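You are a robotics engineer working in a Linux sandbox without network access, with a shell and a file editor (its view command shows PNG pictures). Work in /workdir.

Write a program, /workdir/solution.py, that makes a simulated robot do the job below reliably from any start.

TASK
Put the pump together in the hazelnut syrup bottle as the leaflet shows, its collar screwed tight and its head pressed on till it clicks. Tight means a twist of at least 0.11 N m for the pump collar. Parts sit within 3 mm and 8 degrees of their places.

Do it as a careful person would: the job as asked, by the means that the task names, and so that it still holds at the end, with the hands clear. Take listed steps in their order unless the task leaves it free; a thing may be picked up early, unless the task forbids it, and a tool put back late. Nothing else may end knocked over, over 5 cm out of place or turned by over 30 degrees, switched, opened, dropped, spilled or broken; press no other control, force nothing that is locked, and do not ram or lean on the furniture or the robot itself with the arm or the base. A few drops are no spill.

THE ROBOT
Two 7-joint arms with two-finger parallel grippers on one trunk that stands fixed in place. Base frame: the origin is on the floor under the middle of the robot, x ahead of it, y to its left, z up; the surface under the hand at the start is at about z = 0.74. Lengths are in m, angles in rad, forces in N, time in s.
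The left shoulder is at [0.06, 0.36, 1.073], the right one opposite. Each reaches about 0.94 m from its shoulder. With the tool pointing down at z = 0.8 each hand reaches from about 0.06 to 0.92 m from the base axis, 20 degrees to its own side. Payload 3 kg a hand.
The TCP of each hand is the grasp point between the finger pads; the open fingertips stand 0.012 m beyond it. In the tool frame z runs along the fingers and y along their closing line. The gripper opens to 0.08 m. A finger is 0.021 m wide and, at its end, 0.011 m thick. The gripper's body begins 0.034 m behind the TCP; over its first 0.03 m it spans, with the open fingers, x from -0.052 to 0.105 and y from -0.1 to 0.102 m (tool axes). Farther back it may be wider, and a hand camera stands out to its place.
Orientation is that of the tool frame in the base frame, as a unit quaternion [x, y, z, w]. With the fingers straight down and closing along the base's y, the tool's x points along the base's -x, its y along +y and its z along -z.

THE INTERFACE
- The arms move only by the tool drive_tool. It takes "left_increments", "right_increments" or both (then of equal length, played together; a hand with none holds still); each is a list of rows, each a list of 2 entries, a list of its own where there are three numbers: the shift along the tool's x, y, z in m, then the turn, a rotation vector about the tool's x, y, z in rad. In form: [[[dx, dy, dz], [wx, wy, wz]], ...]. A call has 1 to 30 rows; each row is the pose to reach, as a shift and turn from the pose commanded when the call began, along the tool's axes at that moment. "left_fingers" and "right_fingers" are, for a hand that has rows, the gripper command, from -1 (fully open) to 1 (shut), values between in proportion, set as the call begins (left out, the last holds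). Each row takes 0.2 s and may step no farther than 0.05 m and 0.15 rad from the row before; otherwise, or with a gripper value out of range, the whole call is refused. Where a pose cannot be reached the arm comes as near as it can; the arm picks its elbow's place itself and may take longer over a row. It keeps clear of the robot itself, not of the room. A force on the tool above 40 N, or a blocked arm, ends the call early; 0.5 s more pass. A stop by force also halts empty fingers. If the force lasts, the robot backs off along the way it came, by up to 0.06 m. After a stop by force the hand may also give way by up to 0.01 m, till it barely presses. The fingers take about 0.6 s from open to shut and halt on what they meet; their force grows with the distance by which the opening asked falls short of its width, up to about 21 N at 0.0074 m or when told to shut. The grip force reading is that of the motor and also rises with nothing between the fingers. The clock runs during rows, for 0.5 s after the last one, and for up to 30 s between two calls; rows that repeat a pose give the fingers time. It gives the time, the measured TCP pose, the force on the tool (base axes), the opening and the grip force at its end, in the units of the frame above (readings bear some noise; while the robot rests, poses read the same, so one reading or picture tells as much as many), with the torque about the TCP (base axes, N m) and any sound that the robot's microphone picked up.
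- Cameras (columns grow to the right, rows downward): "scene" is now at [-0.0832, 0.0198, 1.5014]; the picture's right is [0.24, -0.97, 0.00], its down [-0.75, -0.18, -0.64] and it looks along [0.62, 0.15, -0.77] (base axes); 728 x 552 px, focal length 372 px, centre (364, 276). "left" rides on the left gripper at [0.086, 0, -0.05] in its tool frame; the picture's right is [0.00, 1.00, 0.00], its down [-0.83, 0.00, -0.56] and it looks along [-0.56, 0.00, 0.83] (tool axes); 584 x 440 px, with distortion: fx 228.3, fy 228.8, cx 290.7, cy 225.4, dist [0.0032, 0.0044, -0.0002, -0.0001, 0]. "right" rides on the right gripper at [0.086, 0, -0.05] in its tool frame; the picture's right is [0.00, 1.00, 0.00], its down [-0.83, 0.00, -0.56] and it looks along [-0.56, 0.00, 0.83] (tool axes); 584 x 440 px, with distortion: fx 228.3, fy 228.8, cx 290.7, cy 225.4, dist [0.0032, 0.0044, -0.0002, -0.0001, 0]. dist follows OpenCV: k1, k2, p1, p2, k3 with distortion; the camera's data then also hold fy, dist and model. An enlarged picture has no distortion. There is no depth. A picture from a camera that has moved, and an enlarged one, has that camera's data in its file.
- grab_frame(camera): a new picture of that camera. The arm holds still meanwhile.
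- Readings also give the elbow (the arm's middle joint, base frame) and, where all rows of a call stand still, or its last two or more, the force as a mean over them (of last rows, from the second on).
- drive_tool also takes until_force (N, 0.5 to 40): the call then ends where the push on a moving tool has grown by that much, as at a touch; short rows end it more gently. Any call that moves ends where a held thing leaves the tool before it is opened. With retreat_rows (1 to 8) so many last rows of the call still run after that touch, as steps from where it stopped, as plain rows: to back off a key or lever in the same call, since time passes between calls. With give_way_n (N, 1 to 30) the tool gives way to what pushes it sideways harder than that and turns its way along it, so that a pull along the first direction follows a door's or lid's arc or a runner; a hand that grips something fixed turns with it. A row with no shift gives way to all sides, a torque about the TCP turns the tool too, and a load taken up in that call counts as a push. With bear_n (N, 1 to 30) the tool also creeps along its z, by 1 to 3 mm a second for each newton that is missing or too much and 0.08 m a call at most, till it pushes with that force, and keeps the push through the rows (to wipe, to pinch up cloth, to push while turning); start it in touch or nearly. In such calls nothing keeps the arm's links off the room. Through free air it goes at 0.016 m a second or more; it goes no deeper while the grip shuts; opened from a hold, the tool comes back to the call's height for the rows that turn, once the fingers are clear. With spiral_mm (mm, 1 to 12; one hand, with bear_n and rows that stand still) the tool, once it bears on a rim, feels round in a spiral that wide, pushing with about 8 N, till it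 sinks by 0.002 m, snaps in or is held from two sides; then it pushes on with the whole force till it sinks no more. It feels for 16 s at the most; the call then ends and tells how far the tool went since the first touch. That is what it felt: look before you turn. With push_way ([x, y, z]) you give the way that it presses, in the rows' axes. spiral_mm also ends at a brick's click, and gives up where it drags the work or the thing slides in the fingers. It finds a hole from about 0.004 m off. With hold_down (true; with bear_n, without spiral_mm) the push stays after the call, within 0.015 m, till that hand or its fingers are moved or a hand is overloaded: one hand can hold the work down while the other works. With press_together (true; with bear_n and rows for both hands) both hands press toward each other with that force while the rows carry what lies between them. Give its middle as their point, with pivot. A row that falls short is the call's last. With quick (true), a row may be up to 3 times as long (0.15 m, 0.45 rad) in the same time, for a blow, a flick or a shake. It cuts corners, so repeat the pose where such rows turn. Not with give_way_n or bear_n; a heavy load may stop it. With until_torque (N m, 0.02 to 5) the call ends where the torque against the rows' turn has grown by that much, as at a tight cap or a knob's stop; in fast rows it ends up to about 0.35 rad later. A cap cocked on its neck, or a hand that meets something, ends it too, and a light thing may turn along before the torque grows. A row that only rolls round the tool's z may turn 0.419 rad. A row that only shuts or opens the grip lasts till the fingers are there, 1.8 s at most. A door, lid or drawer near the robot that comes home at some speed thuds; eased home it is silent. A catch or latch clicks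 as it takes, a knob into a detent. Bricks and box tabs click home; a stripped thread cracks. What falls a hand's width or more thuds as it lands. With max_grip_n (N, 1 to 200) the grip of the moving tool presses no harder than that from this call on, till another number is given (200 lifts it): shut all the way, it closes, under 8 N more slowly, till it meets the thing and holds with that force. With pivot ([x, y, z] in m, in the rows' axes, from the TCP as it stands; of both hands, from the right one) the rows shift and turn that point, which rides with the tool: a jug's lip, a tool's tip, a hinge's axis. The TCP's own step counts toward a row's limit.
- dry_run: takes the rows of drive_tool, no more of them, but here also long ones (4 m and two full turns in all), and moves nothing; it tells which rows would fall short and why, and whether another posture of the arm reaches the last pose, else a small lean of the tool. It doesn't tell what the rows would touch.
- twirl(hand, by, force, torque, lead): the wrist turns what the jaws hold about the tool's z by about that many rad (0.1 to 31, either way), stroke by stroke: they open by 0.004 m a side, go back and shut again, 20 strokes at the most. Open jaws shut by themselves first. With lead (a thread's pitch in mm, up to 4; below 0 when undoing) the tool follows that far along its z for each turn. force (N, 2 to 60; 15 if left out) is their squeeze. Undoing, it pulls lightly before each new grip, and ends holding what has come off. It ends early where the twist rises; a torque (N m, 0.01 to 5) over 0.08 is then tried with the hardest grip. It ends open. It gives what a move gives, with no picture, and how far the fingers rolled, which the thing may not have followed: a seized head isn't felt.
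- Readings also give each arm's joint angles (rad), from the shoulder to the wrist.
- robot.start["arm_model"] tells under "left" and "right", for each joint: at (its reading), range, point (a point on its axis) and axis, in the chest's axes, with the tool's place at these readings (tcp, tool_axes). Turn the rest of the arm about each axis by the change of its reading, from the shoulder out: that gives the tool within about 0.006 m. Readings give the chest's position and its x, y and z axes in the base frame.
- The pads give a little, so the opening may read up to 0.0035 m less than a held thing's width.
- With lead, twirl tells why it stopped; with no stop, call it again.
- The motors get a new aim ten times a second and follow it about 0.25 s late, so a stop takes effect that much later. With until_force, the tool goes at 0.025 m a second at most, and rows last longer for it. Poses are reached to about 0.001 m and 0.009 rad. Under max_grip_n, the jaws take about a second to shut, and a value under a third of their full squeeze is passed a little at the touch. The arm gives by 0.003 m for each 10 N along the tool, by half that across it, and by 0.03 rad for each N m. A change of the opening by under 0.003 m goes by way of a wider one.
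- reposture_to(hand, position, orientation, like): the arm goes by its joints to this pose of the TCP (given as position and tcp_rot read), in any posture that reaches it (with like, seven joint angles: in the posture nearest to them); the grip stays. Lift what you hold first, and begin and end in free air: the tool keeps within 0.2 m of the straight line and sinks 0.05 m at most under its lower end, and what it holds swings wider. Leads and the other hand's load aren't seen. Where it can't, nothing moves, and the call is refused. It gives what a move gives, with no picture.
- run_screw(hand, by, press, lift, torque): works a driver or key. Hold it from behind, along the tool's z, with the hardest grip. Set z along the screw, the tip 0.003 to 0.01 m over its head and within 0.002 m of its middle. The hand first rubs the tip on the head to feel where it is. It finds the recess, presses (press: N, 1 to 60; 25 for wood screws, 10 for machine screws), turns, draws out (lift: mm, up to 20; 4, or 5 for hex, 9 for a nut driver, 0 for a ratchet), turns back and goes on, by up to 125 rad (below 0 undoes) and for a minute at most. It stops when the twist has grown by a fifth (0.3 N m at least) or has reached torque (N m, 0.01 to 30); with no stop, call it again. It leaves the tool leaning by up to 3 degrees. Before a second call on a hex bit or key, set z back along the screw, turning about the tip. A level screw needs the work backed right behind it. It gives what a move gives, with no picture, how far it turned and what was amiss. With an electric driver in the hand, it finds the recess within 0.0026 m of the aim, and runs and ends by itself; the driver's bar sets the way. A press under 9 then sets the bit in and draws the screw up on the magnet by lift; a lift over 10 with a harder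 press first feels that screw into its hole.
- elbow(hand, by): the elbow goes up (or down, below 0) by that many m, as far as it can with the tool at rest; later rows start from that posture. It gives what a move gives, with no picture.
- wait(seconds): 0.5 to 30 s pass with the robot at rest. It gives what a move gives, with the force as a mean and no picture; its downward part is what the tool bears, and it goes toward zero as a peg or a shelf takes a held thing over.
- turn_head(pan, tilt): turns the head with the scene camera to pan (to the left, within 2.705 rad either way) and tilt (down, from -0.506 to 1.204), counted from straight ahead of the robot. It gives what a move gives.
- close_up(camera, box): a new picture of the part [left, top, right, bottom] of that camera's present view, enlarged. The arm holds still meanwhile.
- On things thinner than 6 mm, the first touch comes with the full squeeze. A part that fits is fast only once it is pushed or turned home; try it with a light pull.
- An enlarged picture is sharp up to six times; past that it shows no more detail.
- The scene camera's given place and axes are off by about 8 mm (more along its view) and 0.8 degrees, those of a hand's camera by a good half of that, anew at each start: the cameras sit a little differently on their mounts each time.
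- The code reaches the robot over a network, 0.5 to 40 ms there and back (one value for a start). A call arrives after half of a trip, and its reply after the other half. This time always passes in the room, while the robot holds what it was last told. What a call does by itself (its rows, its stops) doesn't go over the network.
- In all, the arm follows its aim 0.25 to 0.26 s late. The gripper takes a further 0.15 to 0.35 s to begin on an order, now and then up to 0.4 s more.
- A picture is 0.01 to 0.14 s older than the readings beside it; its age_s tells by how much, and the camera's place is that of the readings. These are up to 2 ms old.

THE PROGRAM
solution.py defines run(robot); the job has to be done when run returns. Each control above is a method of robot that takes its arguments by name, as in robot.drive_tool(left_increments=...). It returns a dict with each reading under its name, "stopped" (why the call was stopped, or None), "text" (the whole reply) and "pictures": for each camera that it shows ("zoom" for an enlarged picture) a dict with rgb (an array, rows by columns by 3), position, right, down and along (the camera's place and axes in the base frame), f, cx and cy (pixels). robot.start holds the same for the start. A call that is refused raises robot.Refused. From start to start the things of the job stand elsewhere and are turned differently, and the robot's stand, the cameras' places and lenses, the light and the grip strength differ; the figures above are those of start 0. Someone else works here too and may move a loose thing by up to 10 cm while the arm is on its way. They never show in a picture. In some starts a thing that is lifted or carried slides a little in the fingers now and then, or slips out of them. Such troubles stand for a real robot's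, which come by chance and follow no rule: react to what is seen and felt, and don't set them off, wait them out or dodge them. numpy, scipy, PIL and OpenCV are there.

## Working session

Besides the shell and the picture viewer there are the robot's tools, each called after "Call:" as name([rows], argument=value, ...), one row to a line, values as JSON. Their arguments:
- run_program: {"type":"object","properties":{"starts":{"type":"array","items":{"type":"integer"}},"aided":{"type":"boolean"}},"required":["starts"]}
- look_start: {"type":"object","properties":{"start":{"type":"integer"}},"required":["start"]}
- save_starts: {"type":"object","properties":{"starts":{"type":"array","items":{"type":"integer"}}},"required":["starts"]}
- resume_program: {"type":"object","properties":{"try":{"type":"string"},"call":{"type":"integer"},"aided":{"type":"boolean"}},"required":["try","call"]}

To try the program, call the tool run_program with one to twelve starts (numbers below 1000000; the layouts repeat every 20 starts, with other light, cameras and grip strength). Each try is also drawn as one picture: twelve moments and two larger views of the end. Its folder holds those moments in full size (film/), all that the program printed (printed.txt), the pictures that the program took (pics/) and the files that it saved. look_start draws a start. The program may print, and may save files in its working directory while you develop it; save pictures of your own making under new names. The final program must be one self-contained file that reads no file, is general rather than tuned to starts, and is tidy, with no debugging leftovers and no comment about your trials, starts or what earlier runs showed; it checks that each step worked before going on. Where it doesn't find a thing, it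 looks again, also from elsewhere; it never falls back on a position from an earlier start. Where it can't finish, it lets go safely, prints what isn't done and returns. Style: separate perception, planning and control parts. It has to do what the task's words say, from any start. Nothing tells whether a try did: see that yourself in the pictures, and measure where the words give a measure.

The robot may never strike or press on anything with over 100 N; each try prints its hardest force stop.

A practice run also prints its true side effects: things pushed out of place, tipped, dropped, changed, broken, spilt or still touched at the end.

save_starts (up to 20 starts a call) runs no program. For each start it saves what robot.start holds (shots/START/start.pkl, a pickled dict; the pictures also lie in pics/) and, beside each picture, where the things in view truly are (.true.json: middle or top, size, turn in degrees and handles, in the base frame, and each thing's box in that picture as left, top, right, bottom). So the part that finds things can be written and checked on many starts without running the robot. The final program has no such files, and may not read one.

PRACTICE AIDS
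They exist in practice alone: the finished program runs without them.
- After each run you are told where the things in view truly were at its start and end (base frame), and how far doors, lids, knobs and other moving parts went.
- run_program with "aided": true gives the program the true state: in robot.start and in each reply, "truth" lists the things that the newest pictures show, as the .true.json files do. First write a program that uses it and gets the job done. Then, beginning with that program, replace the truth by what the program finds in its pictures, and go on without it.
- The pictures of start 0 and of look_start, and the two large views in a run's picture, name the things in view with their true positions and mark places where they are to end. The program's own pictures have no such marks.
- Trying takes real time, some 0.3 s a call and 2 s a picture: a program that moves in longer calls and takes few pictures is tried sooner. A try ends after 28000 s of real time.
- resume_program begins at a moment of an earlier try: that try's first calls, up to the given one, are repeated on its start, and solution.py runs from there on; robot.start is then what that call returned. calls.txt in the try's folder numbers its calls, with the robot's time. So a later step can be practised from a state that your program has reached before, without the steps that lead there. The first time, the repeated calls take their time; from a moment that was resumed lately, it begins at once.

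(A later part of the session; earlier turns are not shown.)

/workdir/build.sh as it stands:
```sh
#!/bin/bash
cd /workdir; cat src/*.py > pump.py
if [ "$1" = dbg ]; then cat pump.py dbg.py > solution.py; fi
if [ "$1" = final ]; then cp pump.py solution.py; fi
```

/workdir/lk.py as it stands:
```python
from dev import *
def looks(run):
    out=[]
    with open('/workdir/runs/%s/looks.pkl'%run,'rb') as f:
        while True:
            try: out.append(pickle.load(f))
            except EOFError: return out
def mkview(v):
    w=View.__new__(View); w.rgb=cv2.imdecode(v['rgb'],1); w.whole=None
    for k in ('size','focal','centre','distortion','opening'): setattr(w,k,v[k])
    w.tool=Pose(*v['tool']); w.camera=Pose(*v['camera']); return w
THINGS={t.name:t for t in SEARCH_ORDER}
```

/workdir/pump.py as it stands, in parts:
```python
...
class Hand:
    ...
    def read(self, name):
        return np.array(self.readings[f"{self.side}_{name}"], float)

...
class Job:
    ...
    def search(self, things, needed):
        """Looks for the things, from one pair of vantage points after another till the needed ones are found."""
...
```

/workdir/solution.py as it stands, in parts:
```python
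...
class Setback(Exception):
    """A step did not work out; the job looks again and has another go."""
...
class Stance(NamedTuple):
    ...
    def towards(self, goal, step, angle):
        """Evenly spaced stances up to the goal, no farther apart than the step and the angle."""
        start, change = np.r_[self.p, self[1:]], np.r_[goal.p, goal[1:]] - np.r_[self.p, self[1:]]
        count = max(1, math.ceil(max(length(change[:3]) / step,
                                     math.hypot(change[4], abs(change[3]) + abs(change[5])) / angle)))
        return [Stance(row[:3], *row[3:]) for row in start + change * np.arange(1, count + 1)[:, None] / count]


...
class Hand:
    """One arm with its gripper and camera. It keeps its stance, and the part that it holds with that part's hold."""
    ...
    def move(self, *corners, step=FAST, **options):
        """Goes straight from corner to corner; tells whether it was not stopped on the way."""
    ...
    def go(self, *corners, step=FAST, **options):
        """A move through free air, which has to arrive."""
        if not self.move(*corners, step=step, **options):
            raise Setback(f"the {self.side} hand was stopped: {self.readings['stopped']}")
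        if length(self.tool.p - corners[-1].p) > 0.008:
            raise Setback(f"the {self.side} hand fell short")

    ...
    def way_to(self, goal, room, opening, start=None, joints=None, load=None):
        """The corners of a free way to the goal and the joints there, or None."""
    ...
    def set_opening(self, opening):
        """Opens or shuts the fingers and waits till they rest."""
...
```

```bash
cd /workdir; grep -l -E 'held thing left' runs/*/printed.txt; for f in $(grep -l -E 'held thing left' runs/*/printed.txt); do grep -B3 -A14 'held thing left' $f | cut -c1-170 | head -24; echo; done; ls runs | wc -l; cat res.py
```

```text
runs/022_start48/printed.txt
    [134] track plunger su 0.99 vi 1.00 moved [ 0.76 -0.07  0.25] err [0.3 0.2 0.4] tilt 0.3/0 true [0.41, 0.067, 0.767]
  [145 t=154 real=287] insert ['left']
      [146] ['heard: thud']
      [146] stopped: stopped in row 13 (left hand): the held thing left the tool; the commanded pose is now the
Could not put in the plunger yet: the left hand was stopped: stopped in row 13 (left hand): the held thing left the tool; the commanded pose is now the measured one
  <state 146>
  [146 t=157 real=291] recover []
    [157] track drying stand su 0.81 vi 1.00 moved [-2.3   1.8   0.94] err [-1.8  0.7  6.3] tilt 0.4/0 true [0.577, 0.075, 0.773]
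    [158] track bottle su 0.60 vi 0.81 moved [-2.19  2.   -0.  ] err [-2.   1.   0.7] tilt 0.2/0 true [0.531, -0.112, 0.812] yaw -32.0 collar 
    [159] track head su 0.64 vi 1.00 moved [-1.63 -0.31 -0.08] err [-0.8  0.3 -0.5] tilt 0.4/0 true [0.422, 0.142, 0.753] dyaw -0.4
    [160] track collar su 0.80 vi 1.00 moved [-1.49 -0.4  -0.06] err [-0.4  0.5  0.4] tilt 0.3/0 true [0.397, 0.248, 0.756]
    [162] identify plunger near [445.  15.] credit 0.97 err [ 0.   0.6 -0. ] tilt 0.2/0 true [0.448, 0.013, 0.767]
  <state 162>
  [162 t=169 real=314] choose_grasp ['plunger']
     -> left p [448.07  13.63 786.82] yaw 0 lean 0 open 26
    [168] track plunger su 0.98 vi 1.00 moved [-0.83 -0.35  0.11] err [-0.8  0.2  0.1] tilt 0.1/0 true [0.448, 0.013, 0.767]
    [171] track plunger su 0.99 vi 1.00 moved [ 0.39 -0.54  0.24] err [-0.3 -0.4  0.3] tilt 0.3/0 true [0.448, 0.013, 0.767]
  [182 t=197 real=342] insert ['left']
    [184] hold plunger su 0.93 vi 0.72 moved [-0.89  0.02  2.71] pitch 0.5 w 8.8 err [0.4 0.2 0.4] tilt 0.5/0 true [0.531, -0.113, 0.952]
--
    [258] hold collar su 0.90 vi 0.80 moved [-1.79  0.01  6.75] pitch -1.4 w 27.1 err [ 0.2 -0.2  1.2] tilt 1.6/2 true [0.53, -0.112, 0.972]
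    [259] track bottle su 0.67 vi 0.72 moved [-0.34  0.4  -0.04] err [-0.5  0.   0.7] tilt 0.0/0 true [0.531, -0.112, 0.812] yaw -32.0 collar 
    [260] track plunger su 0.38 vi 0.24 moved [-0.11  0.07  0.  ] err [-1.9  0.4 -0. ] tilt 1.6/0 true [0.532, -0.113, 0.906]
      [261] stopped: stopped in row 1 (left hand): the held thing left the tool; the commanded pose is now the 

69
import sys,pickle,base64,subprocess
run,n=sys.argv[1],int(sys.argv[2]); S=[]
with open('runs/%s/states.pkl'%run,'rb') as f:
    while True:
        try: S.append(pickle.load(f))
        except EOFError: break
st=[s for s in S if s[0]==n][0]
subprocess.run(['./build.sh','dbg'])
open('solution.py','a').write('\nimport base64\n_STATE=_pickle.loads(base64.b64decode(%r))\n_RECOVER=%r\n'%(base64.b64encode(pickle.dumps(st)),len(sys.argv)>3))
```

```bash
cd /workdir; cat > drop.py <<'EOF'

# ---- practice only: let chosen parts fall once while they are carried ----
_DROP = None
_travel = Hand.travel
def _dropping(self, goal, room, then=None):
    global _DROP
    if _DROP is None:
        rng = np.random.default_rng(int(self.lens['rgb'].sum()) % 100000)
        _DROP = {n: rng.uniform(0.15, 0.8) for n in rng.choice(_CHOICE, _COUNT, replace=False)}
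        print('will drop', _DROP)
    if self.part and self.part.name in _DROP:
        share = _DROP.pop(self.part.name)
        way = self.way_to(goal, room, self.width)
        if way:
            a, b = way[0][:2]
            rows = a.towards(b, 0.02, 0.1); k = int(share * len(rows))
            self.go(a, rows[max(k - 4, 0)])
            self.move(rows[k], step=0.02, opening=self.width + 0.02)
            self.set_opening(self.width + 0.02); self.set_opening(0)
            raise Setback('PRACTICE DROP ' + self.part.name)
    return _travel(self, goal, room, then)
Hand.travel = _dropping
EOF
./build.sh dbg; cat drop.py >> solution.py; echo "_CHOICE = ['barrel', 'spring', 'plunger', 'collar', 'head']; _COUNT = 3" >> solution.py
```

```text
(no output)
```

Call:
run_program(starts=[60,62,63,64,66,68,72,73], aided=true)

```text
start 60: the program ran to its end; ended at 524 s after 405 calls; force stops 0; side effects: none; picture: runs/029_start60/film.png
truly, at the start (base frame, m): hazelnut syrup bottle middle [0.44, -0.026, 0.812], turned -110.0 degrees; pump barrel middle [0.571, 0.306, 0.825], turned -70.0 degrees; pump spring middle [0.616, -0.034, 0.758], turned 75.0 degrees; pump plunger middle [0.512, 0.003, 0.767], turned -142.0 degrees; pump collar middle [0.439, 0.089, 0.756], turned 132.0 degrees; pump head middle [0.711, 0.25, 0.753], turned 1.0 degrees; drying stand middle [0.597, 0.233, 0.773], turned -70.0 degrees
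truly, at the end (base frame, m): hazelnut syrup bottle middle [0.44, -0.026, 0.812], turned -110.0 degrees; pump barrel middle [0.575, 0.151, 0.75], turned -166.0 degrees; pump spring middle [0.579, -0.121, 0.758], turned 107.0 degrees; pump plunger middle [0.512, 0.003, 0.767], turned -142.0 degrees; pump collar middle [0.413, 0.066, 0.756], turned 138.0 degrees; pump head middle [0.711, 0.25, 0.753], turned 1.0 degrees; blue espresso cup middle [0.49, -0.54, 0.771], turned -85.0 degrees; red espresso cup middle [0.48, -0.65, 0.771], turned -78.0 degrees; bean funnel middle [0.58, 0.78, 0.873], turned -90.0 degrees; worn burr middle [0.51, 0.61, 0.752], turned -70.0 degrees
                                                                                                                                                                                                                                                                                                                                                                                                                                                                                                                                                                                                                                                                                                                                                                                                                                                                                                                                                                                                                                                                                                                                                                                                                                                                                                                                                                                                                                                                                                                                                                                                                                                                                                                                                                                  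                                                                                                                                                                                                                                                                                                                                                                                                                                                                                                                                                                                                                                                                                                                                                                                                                .

start 62: the program ran to its end; ended at 847 s after 687 calls; force stops 0; side effects: none; picture: runs/029_start62/film.png
truly, at the start (base frame, m): hazelnut syrup bottle middle [0.58, -0.184, 0.812], turned -25.0 degrees; pump barrel middle [0.646, 0.207, 0.825], turned -91.0 degrees; pump spring middle [0.531, 0.186, 0.758], turned -109.0 degrees; pump plunger middle [0.69, 0.269, 0.767], turned -15.0 degrees; pump collar middle [0.567, -0.099, 0.756], turned -93.0 degrees; pump head middle [0.572, 0.255, 0.753], turned 60.0 degrees; drying stand middle [0.644, 0.129, 0.773], turned -91.0 degrees; pump leaflet middle [0.854, 0.027, 0.873], turned -85.0 degrees
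truly, at the end (base frame, m): hazelnut syrup bottle middle [0.579, -0.184, 0.812], turned -63.0 degrees; pump barrel middle [0.579, -0.185, 0.824], turned -155.0 degrees; pump plunger middle [0.578, -0.184, 0.906], turned -65.0 degrees; pump collar middle [0.579, -0.184, 0.887], turned -50.0 degrees; pump head middle [0.559, -0.192, 0.932], turned -65.0 degrees; bean funnel middle [0.58, 0.73, 0.873], turned -90.0 degrees; blue espresso cup middle [0.49, -0.59, 0.771], turned -85.0 degrees; worn burr middle [0.51, 0.56, 0.752], turned -70.0 degrees; red espresso cup middle [0.48, -0.7, 0.771], turned -78.0 degrees
                                                                                                                                                                                                                                                                                                                                                                                                                                                                                                                                                                                                                                                                                                                                                                                                                                                                                                                                                                                                                                                                                                                                                                                                                                                                                                                                                                                                                                                                                                                                                                                                                                                                                                                                                                                                                                             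                                                                                                                                                                                                                                                                                                                                                                                                                                                                                                                                                                                                                                                                                                                                                     .

start 63: the program ran to its end; ended at 437 s after 412 calls; force stops 0; side effects: none; picture: runs/029_start63/film.png
truly, at the start (base frame, m): hazelnut syrup bottle middle [0.504, -0.141, 0.812], turned 47.0 degrees; pump barrel middle [0.449, 0.127, 0.825], turned -101.0 degrees; pump spring middle [0.339, -0.033, 0.758], turned 17.0 degrees; pump plunger middle [0.333, -0.139, 0.767], turned 126.0 degrees; pump collar middle [0.531, 0.092, 0.756], turned -128.0 degrees; pump head middle [0.558, -0.013, 0.753], turned 125.0 degrees; pump leaflet middle [0.726, -0.165, 0.873], turned -88.0 degrees; green espresso cup middle [0.455, -0.685, 0.771], turned -110.0 degrees; drying stand middle [0.435, 0.051, 0.773], turned -101.0 degrees
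truly, at the end (base frame, m): hazelnut syrup bottle middle [0.504, -0.141, 0.812], turned 47.0 degrees; pump barrel middle [0.504, -0.141, 0.824], turned -132.0 degrees; pump spring middle [0.363, -0.047, 0.758], turned 17.0 degrees; pump plunger middle [0.399, -0.087, 0.747], turned 175.0 degrees; pump collar middle [0.531, 0.092, 0.756], turned -128.0 degrees; pump head middle [0.558, -0.013, 0.753], turned 125.0 degrees; bean funnel middle [0.43, 0.63, 0.873], turned -90.0 degrees; worn burr middle [0.36, 0.46, 0.752], turned -70.0 degrees; blue espresso cup middle [0.34, -0.69, 0.771], turned -85.0 degrees; green espresso cup middle [0.455, -0.685, 0.771], turned -110.0 degrees; scrap tray middle [0.51, 0.46, 0.754], turned -90.0 degrees
                                                                                                                                                                                                                                                                                                                                                                                                                                                                                                                                                                                                                                                                                                                                                                                                                                                                                                                                                                                                                                                                                                                                                                                                                                                                                                                                                                                                                                                                                                                                                                                                                                                                                                           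                                                                                                                                                                                                                                                                                                                                                                                                                                                                                                                                                                                                                                                                                                                                                                                                                                                                                       .

start 64: the program ran to its end; ended at 688 s after 530 calls; force stops 0; side effects: none; picture: runs/029_start64/film.png
truly, at the start (base frame, m): hazelnut syrup bottle middle [0.455, -0.155, 0.812], turned 175.0 degrees; pump barrel middle [0.53, 0.108, 0.825], turned -90.0 degrees; pump spring middle [0.483, 0.008, 0.758], turned -4.0 degrees; pump plunger middle [0.325, 0.026, 0.767], turned 144.0 degrees; pump collar middle [0.334, -0.096, 0.756], turned 15.0 degrees; pump head middle [0.621, 0.049, 0.753], turned 111.0 degrees; drying stand middle [0.53, 0.03, 0.773], turned -90.0 degrees; pump leaflet middle [0.818, -0.071, 0.873], turned -91.0 degrees; scrap tray middle [0.56, 0.46, 0.754], turned -90.0 degrees
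truly, at the end (base frame, m): hazelnut syrup bottle middle [0.449, -0.158, 0.812], turned 179.0 degrees; pump barrel middle [0.449, -0.158, 0.824], turned -86.0 degrees; pump plunger middle [0.449, -0.158, 0.906], turned 138.0 degrees; pump collar middle [0.449, -0.158, 0.887], turned 14.0 degrees; pump head middle [0.45, -0.139, 0.933], turned 177.0 degrees; bean funnel middle [0.48, 0.63, 0.873], turned -90.0 degrees; worn burr middle [0.41, 0.46, 0.752], turned -70.0 degrees; blue espresso cup middle [0.39, -0.69, 0.771], turned -85.0 degrees; green espresso cup middle [0.505, -0.685, 0.771], turned -110.0 degrees
                                                                                                                                                                                                                                                                                                                                                                                                                                                                                                                                                                                                                                                                                                                                                                                                                                                                                                                                                                                                                                                                                                                                                                                                                                                                                                                                                                                                                                                                                                                                                                                                                                                                                                                                                                                                                                          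                                                                                                                                                                                                                                                                                                                                                                                                                                                                                                                                                                                                                                                                                                                                                        .

start 66: the program ran to its end; ended at 561 s after 453 calls; force stops 0; side effects: none; picture: runs/029_start66/film.png
truly, at the start (base frame, m): hazelnut syrup bottle middle [0.391, -0.079, 0.812], turned 172.0 degrees; pump barrel middle [0.585, 0.034, 0.825], turned -101.0 degrees; pump spring middle [0.311, 0.162, 0.758], turned 168.0 degrees; pump plunger middle [0.476, -0.15, 0.767], turned -31.0 degrees; pump collar middle [0.452, 0.203, 0.756], turned -46.0 degrees; pump head middle [0.299, 0.079, 0.753], turned 178.0 degrees; drying stand middle [0.57, -0.042, 0.773], turned -101.0 degrees; scrap tray middle [0.51, 0.51, 0.754], turned -90.0 degrees; pump leaflet middle [0.782, -0.027, 0.873], turned -92.0 degrees; worn burr middle [0.36, 0.51, 0.752], turned -70.0 degrees; bean funnel middle [0.43, 0.68, 0.873], turned -90.0 degrees
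truly, at the end (base frame, m): hazelnut syrup bottle middle [0.392, -0.08, 0.812], turned 166.0 degrees; pump barrel middle [0.392, -0.079, 0.824], turned -20.0 degrees; pump spring middle [0.331, 0.106, 0.758], turned 166.0 degrees; pump collar middle [0.452, 0.203, 0.756], turned -46.0 degrees; pump head middle [0.299, 0.079, 0.753], turned 178.0 degrees; bean funnel middle [0.43, 0.68, 0.873], turned -90.0 degrees; blue espresso cup middle [0.34, -0.64, 0.771], turned -85.0 degrees; worn burr middle [0.36, 0.51, 0.752], turned -70.0 degrees; green espresso cup middle [0.455, -0.635, 0.771], turned -110.0 degrees; scrap tray middle [0.51, 0.51, 0.754], turned -90.0 degrees; red espresso cup middle [0.33, -0.75, 0.771], turned -78.0 degrees; yellow espresso cup middle [0.445, -0.745, 0.771], turned -65.0 degrees
                                                                                                                                                                                                                                                                                                                                                                                                                                                                                                                                                                                                                                                                                                                                                                                                                                                                                                                                                                                                                                                                                                                                                                                                                                                                                                                                                                                                                                                                                                                                                                                                                                   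                                                                                                                                                                                                                                                                                                                                                                                                                                                                                                                                                                                                                                                                                                                                                                                                                                                                                                                                                               .

start 68: the program ran to its end; ended at 163 s after 191 calls; force stops 0; side effects: none; picture: runs/029_start68/film.png
truly, at the start (base frame, m): hazelnut syrup bottle middle [0.531, -0.113, 0.812], turned -32.0 degrees; pump barrel middle [0.588, 0.153, 0.825], turned -98.0 degrees; pump spring middle [0.624, 0.231, 0.758], turned -178.0 degrees; pump plunger middle [0.41, 0.067, 0.767], turned 11.0 degrees; pump collar middle [0.398, 0.248, 0.756], turned -177.0 degrees; pump head middle [0.422, 0.142, 0.753], turned -40.0 degrees; worn burr middle [0.46, 0.51, 0.752], turned -70.0 degrees; scrap tray middle [0.61, 0.51, 0.754], turned -90.0 degrees; drying stand middle [0.577, 0.075, 0.773], turned -98.0 degrees; bean funnel middle [0.53, 0.68, 0.873], turned -90.0 degrees
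truly, at the end (base frame, m): hazelnut syrup bottle middle [0.531, -0.113, 0.812], turned -32.0 degrees; pump barrel middle [0.462, 0.097, 0.75], turned 138.0 degrees; pump spring middle [0.624, 0.231, 0.758], turned -178.0 degrees; pump plunger middle [0.409, 0.068, 0.767], turned 9.0 degrees; pump collar middle [0.398, 0.248, 0.756], turned -177.0 degrees; pump head middle [0.422, 0.142, 0.753], turned -40.0 degrees; bean funnel middle [0.53, 0.68, 0.873], turned -90.0 degrees; blue espresso cup middle [0.44, -0.64, 0.771], turned -85.0 degrees; worn burr middle [0.46, 0.51, 0.752], turned -70.0 degrees; red espresso cup middle [0.43, -0.75, 0.771], turned -78.0 degrees; green espresso cup middle [0.555, -0.635, 0.771], turned -110.0 degrees
                                                                                                                                                                                                                                                                                                                                                                                                                                                                                                                                                                                                                                                                                                                                                                                                                                                                                                                                                                                                                                                                                                                                                                                                                                                                                                                                                                                                                                                                                                                                                                                                                                                                                                         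                                                                                                                                                                                                                                                                                                                                                                                                                                                                                                                                                                                                                                                                                                                                                                                                                                                                                         .

start 72: the program ran to its end; ended at 236 s after 238 calls; force stops 0; side effects: none; picture: runs/029_start72/film.png
truly, at the start (base frame, m): hazelnut syrup bottle middle [0.495, -0.206, 0.812], turned -6.0 degrees; pump barrel middle [0.616, -0.009, 0.825], turned -79.0 degrees; pump spring middle [0.383, 0.128, 0.758], turned 166.0 degrees; pump plunger middle [0.603, 0.078, 0.767], turned 58.0 degrees; pump collar middle [0.366, -0.085, 0.756], turned -47.0 degrees; pump head middle [0.611, 0.171, 0.753], turned -179.0 degrees; green espresso cup middle [0.505, -0.685, 0.771], turned -110.0 degrees; drying stand middle [0.631, -0.086, 0.773], turned -79.0 degrees; blue espresso cup middle [0.39, -0.69, 0.771], turned -85.0 degrees; pump leaflet middle [0.831, -0.047, 0.873], turned -98.0 degrees; milk portion middle [0.6, -0.735, 0.753], turned -60.0 degrees
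truly, at the end (base frame, m): hazelnut syrup bottle middle [0.495, -0.206, 0.812], turned -6.0 degrees; pump barrel middle [0.496, -0.206, 0.824], turned -80.0 degrees; pump spring middle [0.437, -0.031, 0.758], turned 165.0 degrees; pump plunger middle [0.553, -0.146, 0.747], turned 19.0 degrees; pump collar middle [0.366, -0.085, 0.756], turned -47.0 degrees; pump head middle [0.611, 0.171, 0.753], turned -179.0 degrees; bean funnel middle [0.48, 0.63, 0.873], turned -90.0 degrees; worn burr middle [0.41, 0.46, 0.752], turned -70.0 degrees; blue espresso cup middle [0.39, -0.69, 0.771], turned -85.0 degrees; green espresso cup middle [0.505, -0.685, 0.771], turned -110.0 degrees
                                                                                                                                                                                                                                                                                                                                                                                                                                                                                                                                                                                                                                                                                                                                                                                                                                                                                                                                                                                                                                                                                                                                                                                                                                                                                                                                                                                                                                                                                                                                                                                                                                                                                                                                                                         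                                                                                                                                                                                                                                                                                                                                                                                                                                                                                                                                                                                                                                                                                                                                                                                                                         .

start 73: the program ran to its end; ended at 451 s after 374 calls; force stops 0; side effects: none; picture: runs/029_start73/film.png
truly, at the start (base frame, m): hazelnut syrup bottle middle [0.375, -0.004, 0.812], turned -174.0 degrees; pump barrel middle [0.486, 0.094, 0.825], turned -88.0 degrees; pump spring middle [0.447, -0.188, 0.758], turned -150.0 degrees; pump plunger middle [0.397, -0.172, 0.767], turned -48.0 degrees; pump collar middle [0.417, 0.184, 0.756], turned 16.0 degrees; pump head middle [0.637, 0.001, 0.753], turned 134.0 degrees; drying stand middle [0.489, 0.016, 0.773], turned -88.0 degrees; worn burr middle [0.41, 0.46, 0.752], turned -70.0 degrees; scrap tray middle [0.56, 0.46, 0.754], turned -90.0 degrees; pump leaflet middle [0.787, 0.012, 0.873], turned -90.0 degrees
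truly, at the end (base frame, m): hazelnut syrup bottle middle [0.375, -0.004, 0.812], turned -174.0 degrees; pump barrel middle [0.418, -0.003, 0.75], turned -19.0 degrees; pump spring middle [0.58, -0.161, 0.758], turned -116.0 degrees; pump plunger middle [0.397, -0.172, 0.767], turned -48.0 degrees; pump collar middle [0.417, 0.184, 0.756], turned 16.0 degrees; pump head middle [0.637, 0.001, 0.753], turned 134.0 degrees; bean funnel middle [0.48, 0.63, 0.873], turned -90.0 degrees; blue espresso cup middle [0.39, -0.69, 0.771], turned -85.0 degrees; worn burr middle [0.41, 0.46, 0.752], turned -70.0 degrees; green espresso cup middle [0.505, -0.685, 0.771], turned -110.0 degrees
                                                                                                                                                                                                                                                                                                                                                                                                                                                                                                                                                                                                                                                                                                                                                                                                                                                                                                                                                                                                                                                                                                                                                                                                                                                                                                                                                                                                                                                                                                                                                                                                                                                                                                                                                                          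                                                                                                                                                                                                                                                                                                                                                                                                                                                                                                                                                                                                                                                                                                                                                                                                                        .
```

```bash
cd /workdir; for d in runs/029_*; do echo == $d; grep -E 'will drop|Could not|While|Not done|put together|Traceback|Error|set_down|hand_over' $d/printed.txt | cut -c1-130 | uniq -c; done
```

```text
== runs/029_start60
      1 will drop {np.str_('spring'): 0.23032679426101377, np.str_('head'): 0.1839779641142211, np.str_('barrel'): 0.410563909885331}
      1 Could not put in the barrel yet: PRACTICE DROP barrel
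      1 Could not put in the spring yet: PRACTICE DROP spring
      1 Could not put in the spring yet: the spring stops 9 mm short of its place
      1   [201 t=245 real=445] set_down ['right']
      1 Could not put in the spring yet: the spring stops 9 mm short of its place
      1 Could not put in the spring yet: the spring stops 8 mm short of its place
      1   [279 t=343 real=633] set_down ['right']
      2 Could not put in the spring yet: the spring stops 8 mm short of its place
      1   [356 t=443 real=825] set_down ['right']
      1 Could not put in the spring yet: the spring stops 7 mm short of its place
      1   [396 t=501 real=935] set_down ['right']
      1 Not done: put in the spring, put in the plunger, put on the collar, screw the collar tight, find the label, press on the head, lin
== runs/029_start62
      1 will drop {np.str_('head'): 0.49501946617699777, np.str_('collar'): 0.509768282096474, np.str_('barrel'): 0.24894931240313128}
      1 Could not put in the barrel yet: PRACTICE DROP barrel
      1 Could not put in the barrel yet: the fingers did not close on the barrel
      1 Could not put on the collar yet: the collar is not where it was
      1 Could not put on the collar yet: PRACTICE DROP collar
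      1 Could not put on the collar yet: the collar does not go in
      1 Could not press on the head yet: PRACTICE DROP head
      1 The pump is put together.
== runs/029_start63
      1 will drop {np.str_('plunger'): 0.2273058360760468, np.str_('barrel'): 0.28738089450294124, np.str_('spring'): 0.212840137594065}
      1 Could not put in the barrel yet: PRACTICE DROP barrel
      3 Could not put in the barrel yet: the fingers did not close on the barrel
      1 Could not put in the spring yet: PRACTICE DROP spring
      1 Could not put in the plunger yet: PRACTICE DROP plunger
      6 Could not put in the plunger yet: no hand can grip the plunger where it is
      1 Not done: put in the plunger, put on the collar, screw the collar tight, find the label, press on the head, line up the spout
== runs/029_start64
      1 will drop {np.str_('plunger'): 0.7357251499447359, np.str_('head'): 0.3420851637223403, np.str_('collar'): 0.34654748003626834}
      1 Could not put in the plunger yet: PRACTICE DROP plunger
      1 Could not put on the collar yet: PRACTICE DROP collar
      1 Could not press on the head yet: PRACTICE DROP head
      1   [476 t=603 real=949] hand_over ['right']
      1 The pump is put together.
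== runs/029_start66
      1 will drop {np.str_('barrel'): 0.7017489419168208, np.str_('collar'): 0.3676804878815455, np.str_('spring'): 0.3768323726741585}
      1 Could not put in the barrel yet: PRACTICE DROP barrel
      1 Could not put in the barrel yet: the fingers did not close on the barrel
      1 Could not put in the spring yet: PRACTICE DROP spring
      1 Could not put in the plunger yet: the plunger is not in its place
      6 Could not put in the plunger yet: found no plunger
      1 Not done: put in the plunger, put on the collar, screw the collar tight, find the label, press on the head, line up the spout
== runs/029_start68
      1 will drop {np.str_('head'): 0.28123337469834864, np.str_('barrel'): 0.40455086821588426, np.str_('collar'): 0.747442117438763}
      1 Could not put in the barrel yet: PRACTICE DROP barrel
      1 Could not put in the barrel yet: the fingers did not close on the barrel
      5 Could not put in the barrel yet: no hand can grip the barrel where it is
      1 Not done: put in the barrel, put in the spring, put in the plunger, put on the collar, screw the collar tight, find the label, pre
== runs/029_start72
      1 will drop {np.str_('spring'): 0.6054584564375416, np.str_('collar'): 0.28160172425300933, np.str_('plunger'): 0.7664626470648421}
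      1 Could not put in the spring yet: PRACTICE DROP spring
      1 Could not put in the plunger yet: PRACTICE DROP plunger
      6 Could not put in the plunger yet: no hand can grip the plunger where it is
      1 Not done: put in the plunger, put on the collar, screw the collar tight, find the label, press on the head, line up the spout
== runs/029_start73
      1 will drop {np.str_('plunger'): 0.35297158066657214, np.str_('barrel'): 0.4270088522683898, np.str_('collar'): 0.43339484449291976}
      1 Could not put in the barrel yet: PRACTICE DROP barrel
      2 Could not put in the spring yet: the spring stops 7 mm short of its place
      1   [158 t=166 real=312] set_down ['right']
      2 Could not put in the spring yet: the spring stops 8 mm short of its place
      1   [235 t=262 real=470] set_down ['right']
      1 Could not put in the spring yet: the spring stops 8 mm short of its place
      1 Could not put in the spring yet: the spring stops 7 mm short of its place
      1   [322 t=368 real=685] set_down ['right']
      1 Could not put in the spring yet: the spring stops 7 mm short of its place
      1   [365 t=428 real=783] set_down ['right']
      1 Not done: put in the spring, put in the plunger, put on the collar, screw the collar tight, find the label, press on the head, lin
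```

```bash
cd /workdir; for s in 60 73; do grep -A6 "confirm_seat \['barrel" runs/029_start$s/printed.txt | cut -c1-150; done; echo; grep -h -A5 "confirm_seat \['barrel" runs/02[238]*/printed.txt | grep 'track barrel' | awk '{print $5}' | sort | head -30 | tr '\n' ' '; echo; grep -H coils runs/029*/printed.txt | cut -c1-60;  grep -h coils runs/02[238]*/printed.txt | awk '{printf "%.2f ", $2}'; echo; for s in 62 63 66 68; do echo == $s; grep -B9 -m1 'did not close on the barrel' runs/029_start$s/printed.txt | cut -c1-160; done
```

```text
  [96 t=104 real=239] confirm_seat ['barrel']
    [99] track bottle su 0.89 vi 1.00 moved [0.43 0.56 0.07] err [ 0.3 -0.3  0.8] tilt 0.2/0 true [0.44, -0.026, 0.812] yaw -110.0 collar 
    [100] track barrel su 0.53 vi 0.56 moved [ 2.35 -2.54  2.59] err [-137.8 -179.5   73.5] tilt 2.0/86 true [0.575, 0.151, 0.75]
Done: put in the barrel
  <state 100>
  [100 t=114 real=248] grasp ['spring', 'left', '']
     -> left p [615.14 -33.74 773.31] yaw 0 lean 0 open 31 margin 1
  [82 t=72 real=160] confirm_seat ['barrel']
    [85] track bottle su 0.84 vi 1.00 moved [-0.36  0.28  0.03] err [-0.3  0.1  0.8] tilt 0.1/0 true [0.375, -0.004, 0.812] yaw -174.0 collar 
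    [86] track barrel su 0.56 vi 0.55 moved [-0.9  -1.51  1.35] err [-47.9  -1.6  71.3] tilt 0.8/86 true [0.418, -0.003, 0.75]
Done: put in the barrel
  <state 86>
  [86 t=80 real=168] grasp ['spring', 'left', '']
     -> right p [ 447.1 -187.9  773.3] yaw 0 lean 0 open 31 margin 1

0.74 0.75 0.78 0.78 0.78 0.79 0.79 0.80 0.80 0.80 0.81 0.81 0.81 0.81 0.81 0.82 0.82 0.82 0.82 0.83 0.83 0.85 0.85 0.86 
runs/029_start60/printed.txt:   coils 0.0
runs/029_start62/printed.txt:   coils 0.5537317
runs/029_start63/printed.txt:   coils 0.23699978
runs/029_start64/printed.txt:   coils 0.53402585
runs/029_start66/printed.txt:   coils 0.12254505
runs/029_start72/printed.txt:   coils 0.21002279
0.57 0.56 0.51 0.51 0.53 0.51 0.54 0.55 0.51 0.53 0.54 0.49 0.51 0.52 0.54 0.54 0.53 0.55 0.53 0.54 0.51 0.49 0.54 
== 62
    [83] track spring su 0.57 vi 1.00 moved [-0.9   0.38 -0.01] err [-0.4  0.2 -0. ] tilt 0.2/0 true [0.531, 0.187, 0.758]
  <state 83>
  [83 t=75 real=161] confirm_seat ['barrel']
    [86] track bottle su 0.80 vi 1.00 moved [1.8  0.95 0.08] err [-0.8 -0.1  0.8] tilt 0.3/0 true [0.58, -0.184, 0.812] yaw -25.0 collar 
    [87] track barrel su 0.51 vi 0.49 moved [ 1.3  -2.59 -1.04] err [  75.  -365.7   68.9] tilt 1.4/86 true [0.504, 0.181, 0.75]
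  [87 t=85 real=169] grasp ['barrel', 'left', '']
     -> right p [ 574.85 -183.82  896.07] yaw 0 lean 0 open 37 margin 1
    [94] track barrel su 0.44 vi 0.54 moved [-5.96 -0.09  0.1 ] err [  67.2 -366.3   69. ] tilt 1.1/86 true [0.504, 0.181, 0.75]
    [97] track barrel su 0.47 vi 0.54 moved [-1.03  1.44  0.07] err [  66.5 -365.6   69.1] tilt 0.6/86 true [0.504, 0.181, 0.75]
Could not put in the barrel yet: the fingers did not close on the barrel
== 63
    [81] track spring su 0.58 vi 1.00 moved [-0.45  1.67  0.02] err [-0.   1.1  0. ] tilt 0.7/0 true [0.339, -0.033, 0.758]
  <state 81>
  [81 t=75 real=163] confirm_seat ['barrel']
    [84] track bottle su 0.85 vi 1.00 moved [0.61 1.12 0.03] err [-0.4  0.6  0.8] tilt 0.1/0 true [0.504, -0.141, 0.812] yaw 47.0 collar 
    [85] track barrel su 0.64 vi 0.49 moved [-1.66 -2.88 -2.3 ] err [  19.9 -135.7   63.7] tilt 1.4/91 true [0.479, -0.006, 0.754]
  [85 t=84 real=171] grasp ['barrel', 'left', '']
     -> right p [ 499.54 -140.13  894.78] yaw 0 lean 0 open 37 margin 1
    [92] track barrel su 0.57 vi 0.55 moved [-6.83 -2.44  0.08] err [  14.3 -137.4   63.7] tilt 2.5/91 true [0.479, -0.006, 0.754]
    [95] track barrel su 0.52 vi 0.54 moved [0.52 0.79 0.05] err [  14.6 -137.1   63.8] tilt 2.2/91 true [0.479, -0.006, 0.754]
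Could not put in the barrel yet: the fingers did not close on the barrel
== 66
    [90] track spring su 0.47 vi 1.00 moved [ 0.01 -1.    0.02] err [-0.   0.5  0. ] tilt 0.8/0 true [0.311, 0.162, 0.758]
  <state 90>
  [90 t=86 real=187] confirm_seat ['barrel']
    [93] track bottle su 0.82 vi 1.00 moved [0.36 0.37 0.03] err [0.1 0.5 0.8] tilt 0.2/0 true [0.391, -0.079, 0.812] yaw 172.0 collar 
    [94] track barrel su 0.45 vi 0.52 moved [-0.73  3.4  -1.4 ] err [-124.9 -150.6   69.6] tilt 0.9/86 true [0.511, 0.074, 0.749]
  [94 t=94 real=195] grasp ['barrel', 'left', '']
     -> right p [384.88 -77.05 895.63] yaw -15 lean 0 open 37 margin 1
    [100] track barrel su 0.52 vi 0.54 moved [5.68 0.13 0.19] err [ -80.9 -177.1   69.6] tilt 3.9/86 true [0.511, 0.074, 0.749]
    [103] track barrel su 0.54 vi 0.52 moved [3.61 3.34 0.15] err [ -79.5 -175.    69.6] tilt 5.6/86 true [0.511, 0.074, 0.749]
Could not put in the barrel yet: the fingers did not close on the barrel
== 68
    [90] track spring su 0.57 vi 1.00 moved [-0.66 -1.06 -0.01] err [ 0.8  0.5 -0. ] tilt 0.3/0 true [0.624, 0.231, 0.758]
  <state 90>
  [90 t=81 real=178] confirm_seat ['barrel']
    [93] track bottle su 0.83 vi 1.00 moved [1.67 1.16 0.06] err [0.5 0.7 0.8] tilt 0.2/0 true [0.531, -0.113, 0.812] yaw -32.0 collar 
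    [94] track barrel su 0.54 vi 0.49 moved [ 1.61 -1.16 -1.14] err [  65.6 -210.    68.9] tilt 0.8/87 true [0.462, 0.097, 0.75]
  [94 t=89 real=186] grasp ['barrel', 'left', '']
     -> right p [ 527.06 -112.22  895.97] yaw 0 lean 0 open 37 margin 1
    [101] track barrel su 0.51 vi 0.54 moved [ 4.45 -4.26  0.42] err [  65.8 -211.9   69. ] tilt 4.8/87 true [0.462, 0.097, 0.75]
    [104] track barrel su 0.55 vi 0.54 moved [1.38 0.66 0.13] err [  66.3 -211.5   69.1] tilt 5.4/87 true [0.462, 0.097, 0.75]
Could not put in the barrel yet: the fingers did not close on the barrel
```

```bash
cd /workdir; cat mont.py; cat > t30.py <<'EOF'
from lk import *
ims=[]
def pick(run,name,ns):
    for kind,n,v,args,T in looks(run):
        if kind=='track' and args[0]==name and n in ns:
            ims.append(cv2.resize(mkview(v).rgb[::-1,::-1],(400,300))); return
import re
def first(run,what,name):
    L=open('runs/%s/printed.txt'%run).read().split('\n')
    i=[k for k,l in enumerate(L) if "confirm_seat ['%s"%what in l][0]
    n=[int(re.search(r'\[(\d+)\]',l).group(1)) for l in L[i:i+6] if 'track '+name in l][0]
    pick(run,name,[n])
for r in ('029_start60','029_start63','028_start61','028_start77'): first(r,'barrel','barrel')
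for r in ('029_start63','029_start72','028_start61','028_start77'): first(r,'spring','barrel')
Image.fromarray(np.vstack([np.hstack(ims[:4]),np.hstack(ims[4:])])).save('/tmp/a.png')
EOF
python3 t30.py
```

```text
from PIL import Image
import numpy as np
def mont(ims,path,cols=3,size=(584,440),rot=False):
    rows=(len(ims)+cols-1)//cols
    W=Image.new('RGB',(size[0]*cols,size[1]*rows))
    for i,im in enumerate(ims):
        if isinstance(im,dict): im=im['rgb']
        if isinstance(im,str): im=Image.open(im)
        elif isinstance(im,np.ndarray): im=Image.fromarray(im)
        im=im.convert('RGB').resize(size)
        if rot: im=im.rotate(180)
        W.paste(im,((i%cols)*size[0],(i//cols)*size[1]))
    W.save(path)
```

View /tmp/a.png

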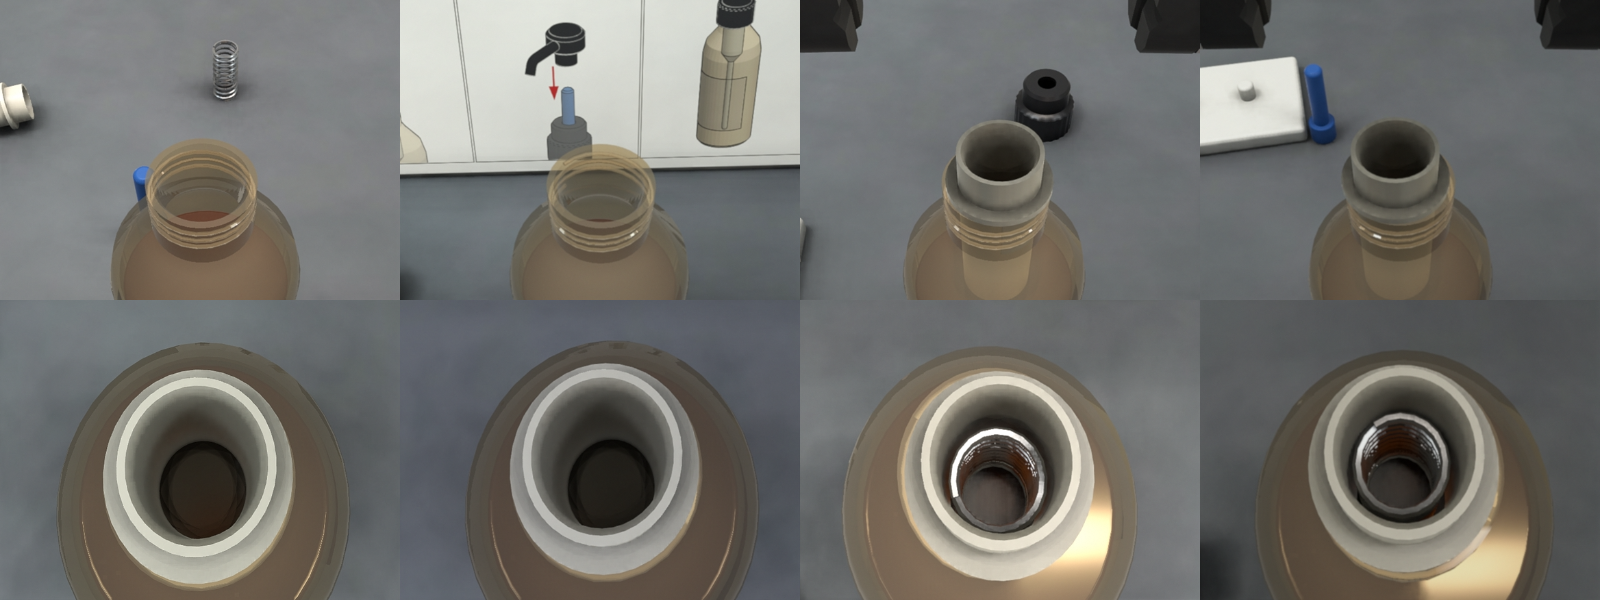

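```bash
cd /workdir; grep -E 'track bottle|Could not|Done|rim|short|stroke|tighten|hold collar|confirm_seat|identify collar' runs/029_start62/printed.txt | sed -E 's/moved \[[^]]*\] err/err/; s/ collar \[.*//' | cut -c1-150 | sed -n 18,75p
```

```text
Done: put in the spring
    [242] track bottle su 0.69 vi 0.77 err [-1.1  0.3  0.8] tilt 0.0/0 true [0.58, -0.185, 0.812] yaw -29.0 collar 
   short 0.2227422470864049 [-0.3 -0.3  0.5]
  [255 t=289 real=434] confirm_seat ['plunger']
    [259] track bottle su 0.77 vi 0.72 err [-1.1  0.4  0.8] tilt 0.1/0 true [0.58, -0.185, 0.812] yaw -29.0 collar 
Done: put in the plunger
Could not put on the collar yet: the collar is not where it was
    [280] track bottle su 0.66 vi 0.81 err [-2.6  2.1  0.8] tilt 0.4/0 true [0.58, -0.185, 0.812] yaw -29.0 collar 
    [285] identify collar near [620. -55.] credit 0.90 err [ 0.1 -0.5  0.5] tilt 0.4/0 true [0.6, -0.06, 0.756]
Could not put on the collar yet: PRACTICE DROP collar
    [324] track bottle su 0.68 vi 0.81 err [-2.6  2.   0.8] tilt 0.5/0 true [0.58, -0.185, 0.812] yaw -29.0 collar 
  [325 t=374 real=540] confirm_seat ['collar']
    [328] track bottle su 0.78 vi 0.72 err [-0.7  0.3  0.7] tilt 0.0/0 true [0.58, -0.185, 0.812] yaw -29.0 collar 
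    [335] identify collar near [615. -95.] credit 0.87 err [ 0.1 -0.3  0.5] tilt 0.4/0 true [0.594, -0.103, 0.756]
    [357] hold collar su 0.87 vi 0.75 moved [ 0.12  0.21 -0.39] pitch 0.1 w 27.9 err [ 0.2 -0.5  0.5] tilt 0.4/1 true [0.58, -0.188, 0.981]
    [358] track bottle su 0.79 vi 0.79 err [-1.5  1.2  0.7] tilt 0.1/0 true [0.58, -0.185, 0.812] yaw -29.0 collar 
   rim [-0.15 -0.51 -0.78]
   rim [-0.    0.52 -0.87]
   rim [-0.35 -0.03 -0.67]
   rim [ 0.47 -0.21 -0.78]
   rim [ 0.66  0.1  -0.58]
   rim [-1.12 -0.89 -2.27]
   rim [ 0.89  0.29 -2.57]
Could not put on the collar yet: the collar does not go in
    [415] track bottle su 0.71 vi 0.82 err [-2.8  2.1  0.8] tilt 0.5/0 true [0.58, -0.185, 0.812] yaw -29.0 collar 
    [421] hold collar su 0.81 vi 0.85 moved [0.88 0.11 4.25] pitch 0.2 w 27.5 err [ 0.1 -0.3  0.1] tilt 0.8/0 true [0.577, -0.186, 0.975]
    [422] track bottle su 0.77 vi 0.73 err [-1.1  0.3  0.7] tilt 0.0/0 true [0.58, -0.185, 0.812] yaw -29.0 collar 
    [425] hold collar su 0.80 vi 0.85 moved [-0.07 -0.05  0.03] pitch -0.0 w 27.5 err [ 0.6  0.1 -0.1] tilt 0.3/0 true [0.581, -0.186, 0.981]
    [426] track bottle su 0.79 vi 0.72 err [-1.2  0.2  0.7] tilt 0.0/0 true [0.58, -0.185, 0.812] yaw -29.0 collar 
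   rim [-0.98 -0.56  1.89]
   rim [ 0.82 -0.7  -4.91]
   short 2.9870474126060254 [-0.8  0.1  1.1]
  [446 t=508 real=796] confirm_seat ['collar']
    [450] track bottle su 0.71 vi 0.76 err [-1.  -0.3  0.8] tilt 0.1/0 true [0.579, -0.185, 0.812] yaw -29.0 collar 
Done: put on the collar
    [453] track bottle su 0.83 vi 0.55 err [-0.8 -0.4  0.8] tilt 0.0/0 true [0.579, -0.185, 0.812] yaw -29.0
    [456] track bottle su 0.84 vi 0.55 err [-1.9 -0.5  0.7] tilt 0.0/0 true [0.579, -0.185, 0.812] yaw -29.0
   stroke False 6.299999999999972
    [472] track bottle su 0.82 vi 0.56 err [-1.2 -0.4  0.7] tilt 0.1/0 true [0.579, -0.185, 0.812] yaw -29.0
   stroke False 4.0999999999998815
    [485] track bottle su 0.80 vi 0.57 err [-1.1 -0.3  0.8] tilt 0.1/0 true [0.579, -0.185, 0.812] yaw -29.0
   stroke False 1.0999999999998789
    [501] track bottle su 0.76 vi 0.58 err [-1.3 -0.   0.7] tilt 0.0/0 true [0.579, -0.185, 0.812] yaw -30.0
   tighten 14.94007963459752 False [-1.  -0.3  2. ] [-0.01  0.07  0.05]
   tighten 34.04018132542502 True [-0.4  0.3 28.3] [-0.11  0.04  0.27]
   tighten 0.3618904012873227 False [1.2 2.  1.2] [0.02 0.02 0.01]
   stroke True -0.500000000000056
    [522] track bottle su 0.81 vi 0.55 err [-2.2  1.3  0.8] tilt 0.0/0 true [0.579, -0.184, 0.812] yaw -63.0
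Done: screw the collar tight
    [528] track bottle su 0.78 vi 0.55 err [-2.5  1.4  0.7] tilt 0.1/0 true [0.579, -0.184, 0.812] yaw -63.0
    [530] track bottle su 0.97 vi 0.55 err [-1.9  1.8  0.8] tilt 0.1/0 true [0.579, -0.184, 0.812] yaw -63.0
    [532] track bottle su 0.83 vi 0.55 err [-2.4  0.7  0.7] tilt 0.1/0 true [0.579, -0.184, 0.812] yaw -63.0
Done: find the label
Could not press on the head yet: PRACTICE DROP head
    [571] track bottle su 0.78 vi 0.60 err [-2.7  1.5  0.7] tilt 0.9/0 true [0.579, -0.184, 0.812] yaw -63.0
  [579 t=699 real=1170] confirm_seat ['head']
    [582] track bottle su 0.82 vi 0.54 err [-1.3 -0.   0.8] tilt 0.1/0 true [0.579, -0.184, 0.812] yaw -63.0
    [612] track bottle su 0.87 vi 0.55 err [-1.1  1.5  0.7] tilt 0.1/0 true [0.579, -0.184, 0.812] yaw -63.0
```

```bash
cd /workdir; for d in runs/02[2389]_*; do grep -q tighten $d/printed.txt && (echo -n "${d#runs/}: "; grep tighten $d/printed.txt | python3 -c "
import sys,re
print(' | '.join('%.0f %s %s'%(float(l.split()[1]),l.split()[2][0],re.findall(r'-?[\d.]+',l.split('[')[-1])[-1]) for l in sys.stdin))"); done; grep -B12 -A2 -m1 'tighten 14.9' runs/029_start62/printed.txt | cut -c1-170;  grep -B14 -m1 'rim .-0.15' runs/029_start62/printed.txt | cut -c1-170 | tail -7
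```

```text
022_start43: 15 F 0. | 2 F 0.04
022_start44: 10 F 0.05 | 7 F 0.06 | 0 F 0.01
022_start46: 8 F 0.04 | 2 F -0.02
022_start50: 8 F 0.02 | 1 F 0.05
022_start51: 17 F 0.03 | 0 F 0.06
023_start40: 4 F -0.02 | 0 F 0.05
023_start42: 15 F 0. | 0 F 0.04
023_start45: 9 F 0. | 1 F 0.03
023_start49: 16 F 0. | 0 F 0.01
023_start52: 16 F 0.03 | 0 F 0.06
023_start53: 8 F -0.01 | 2 F 0.04
023_start55: 14 F 0.04 | 0 F 0.02
023_start56: 3 F 0.02 | 0 F 0.
023_start58: 1 F 0.03 | 1 F -0.01
023_start59: 7 F 0.02 | 1 F 0.04
028_start61: 9 F 0. | 1 F 0.03
028_start65: 7 F 0.01 | 1 F 0.03
028_start67: 6 F 0.03 | 2 F 0.04
028_start69: 9 F 0. | 7 F 0.01 | 0 F 0.01
028_start74: 16 F -0.03 | 0 F 0.03
028_start77: 16 F -0.01 | 1 F 0.03
029_start62: 15 F 0.05 | 34 T 0.27 | 0 F 0.01
029_start64: 15 F 0.05 | 0 F 0.
   turn 4.85574 0.3 4.795726005675671 3.6999999999999256 [ 1.3 -3.7 16.7] [ 0.   -0.01 -0.07] [-0. -0. -1.]
   turn 0.30874000000000007 0.3 0.2987009949585415 3.4999999999999476 [-0.7 -2.7 19.2] [ 0.03  0.   -0.04] [ 0. -0. -1.]
   stroke False 4.0999999999998815
    [485] track bottle su 0.80 vi 0.57 moved [0.   0.04 0.01] err [-1.1 -0.3  0.8] tilt 0.1/0 true [0.579, -0.185, 0.812] yaw -29.0 collar [[0.579, -0.185, 0.892], 135.0]
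   turn 4.8387400000000005 0.3 4.802129747105916 0.8000000000000229 [ 0.  -3.4 16.6] [-0.03  0.02  0.  ] [ 0.01 -0.   -1.  ]
   turn 0.30874000000000007 0.3 0.29652591353382274 0.49999999999994493 [-1.4 -1.3 16.8] [-0.05  0.02 -0.02] [ 0.  0. -1.]
   stroke False 1.0999999999998789
    [501] track bottle su 0.76 vi 0.58 moved [-0.27  0.15 -0.03] err [-1.3 -0.   0.7] tilt 0.0/0 true [0.579, -0.185, 0.812] yaw -30.0 collar [[0.579, -0.185, 0.889], -16
   turn 1.6755160819146044 0.3 1.5004351164706922 0.19999999999997797 [-0.1  2.5 18.9] [-0.02  0.04  0.03] [ 0.01  0.   -1.  ]
      [511] stopped: stopped in row 22 (left hand): the torque grew by the amount asked; the commanded pose is 
   turn 3.4247400000000003 0.1 2.0195684767361763 -0.9000000000000119 [-0.3  0.1 -0.7] [ 0.03 -0.05  0.05] [ 0.01 -0.   -1.  ]
      [513] stopped: stopped in row 12 (left hand): the torque grew by the amount asked; the commanded pose is 
   tighten 14.94007963459752 False [-1.  -0.3  2. ] [-0.01  0.07  0.05]
   tighten 34.04018132542502 True [-0.4  0.3 28.3] [-0.11  0.04  0.27]
      [517] stopped: stopped in row 2 (left hand): the torque grew by the amount asked; the commanded pose is n
    [344] track collar su 0.79 vi 1.00 moved [-0.47 -0.98  0.31] err [0.4 1.3 0.8] tilt 0.1/0 true [0.594, -0.103, 0.756]
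  [355 t=419 real=599] insert ['left']
    [357] hold collar su 0.87 vi 0.75 moved [ 0.12  0.21 -0.39] pitch 0.1 w 27.9 err [ 0.2 -0.5  0.5] tilt 0.4/1 true [0.58, -0.188, 0.981]
    [358] track bottle su 0.79 vi 0.79 moved [ 2.26  1.04 -0.04] err [-1.5  1.2  0.7] tilt 0.1/0 true [0.58, -0.185, 0.812] yaw -29.0 collar 
    [359] track plunger su 0.99 vi 0.51 moved [-4.03  1.25  0.29] err [-1.   1.2  0.2] tilt 3.0/0 true [0.579, -0.185, 0.906]
      [372] stopped: stopped in row 5 (left hand): the force on the tool changed by as much as was asked; the c
   rim [-0.15 -0.51 -0.78]
```

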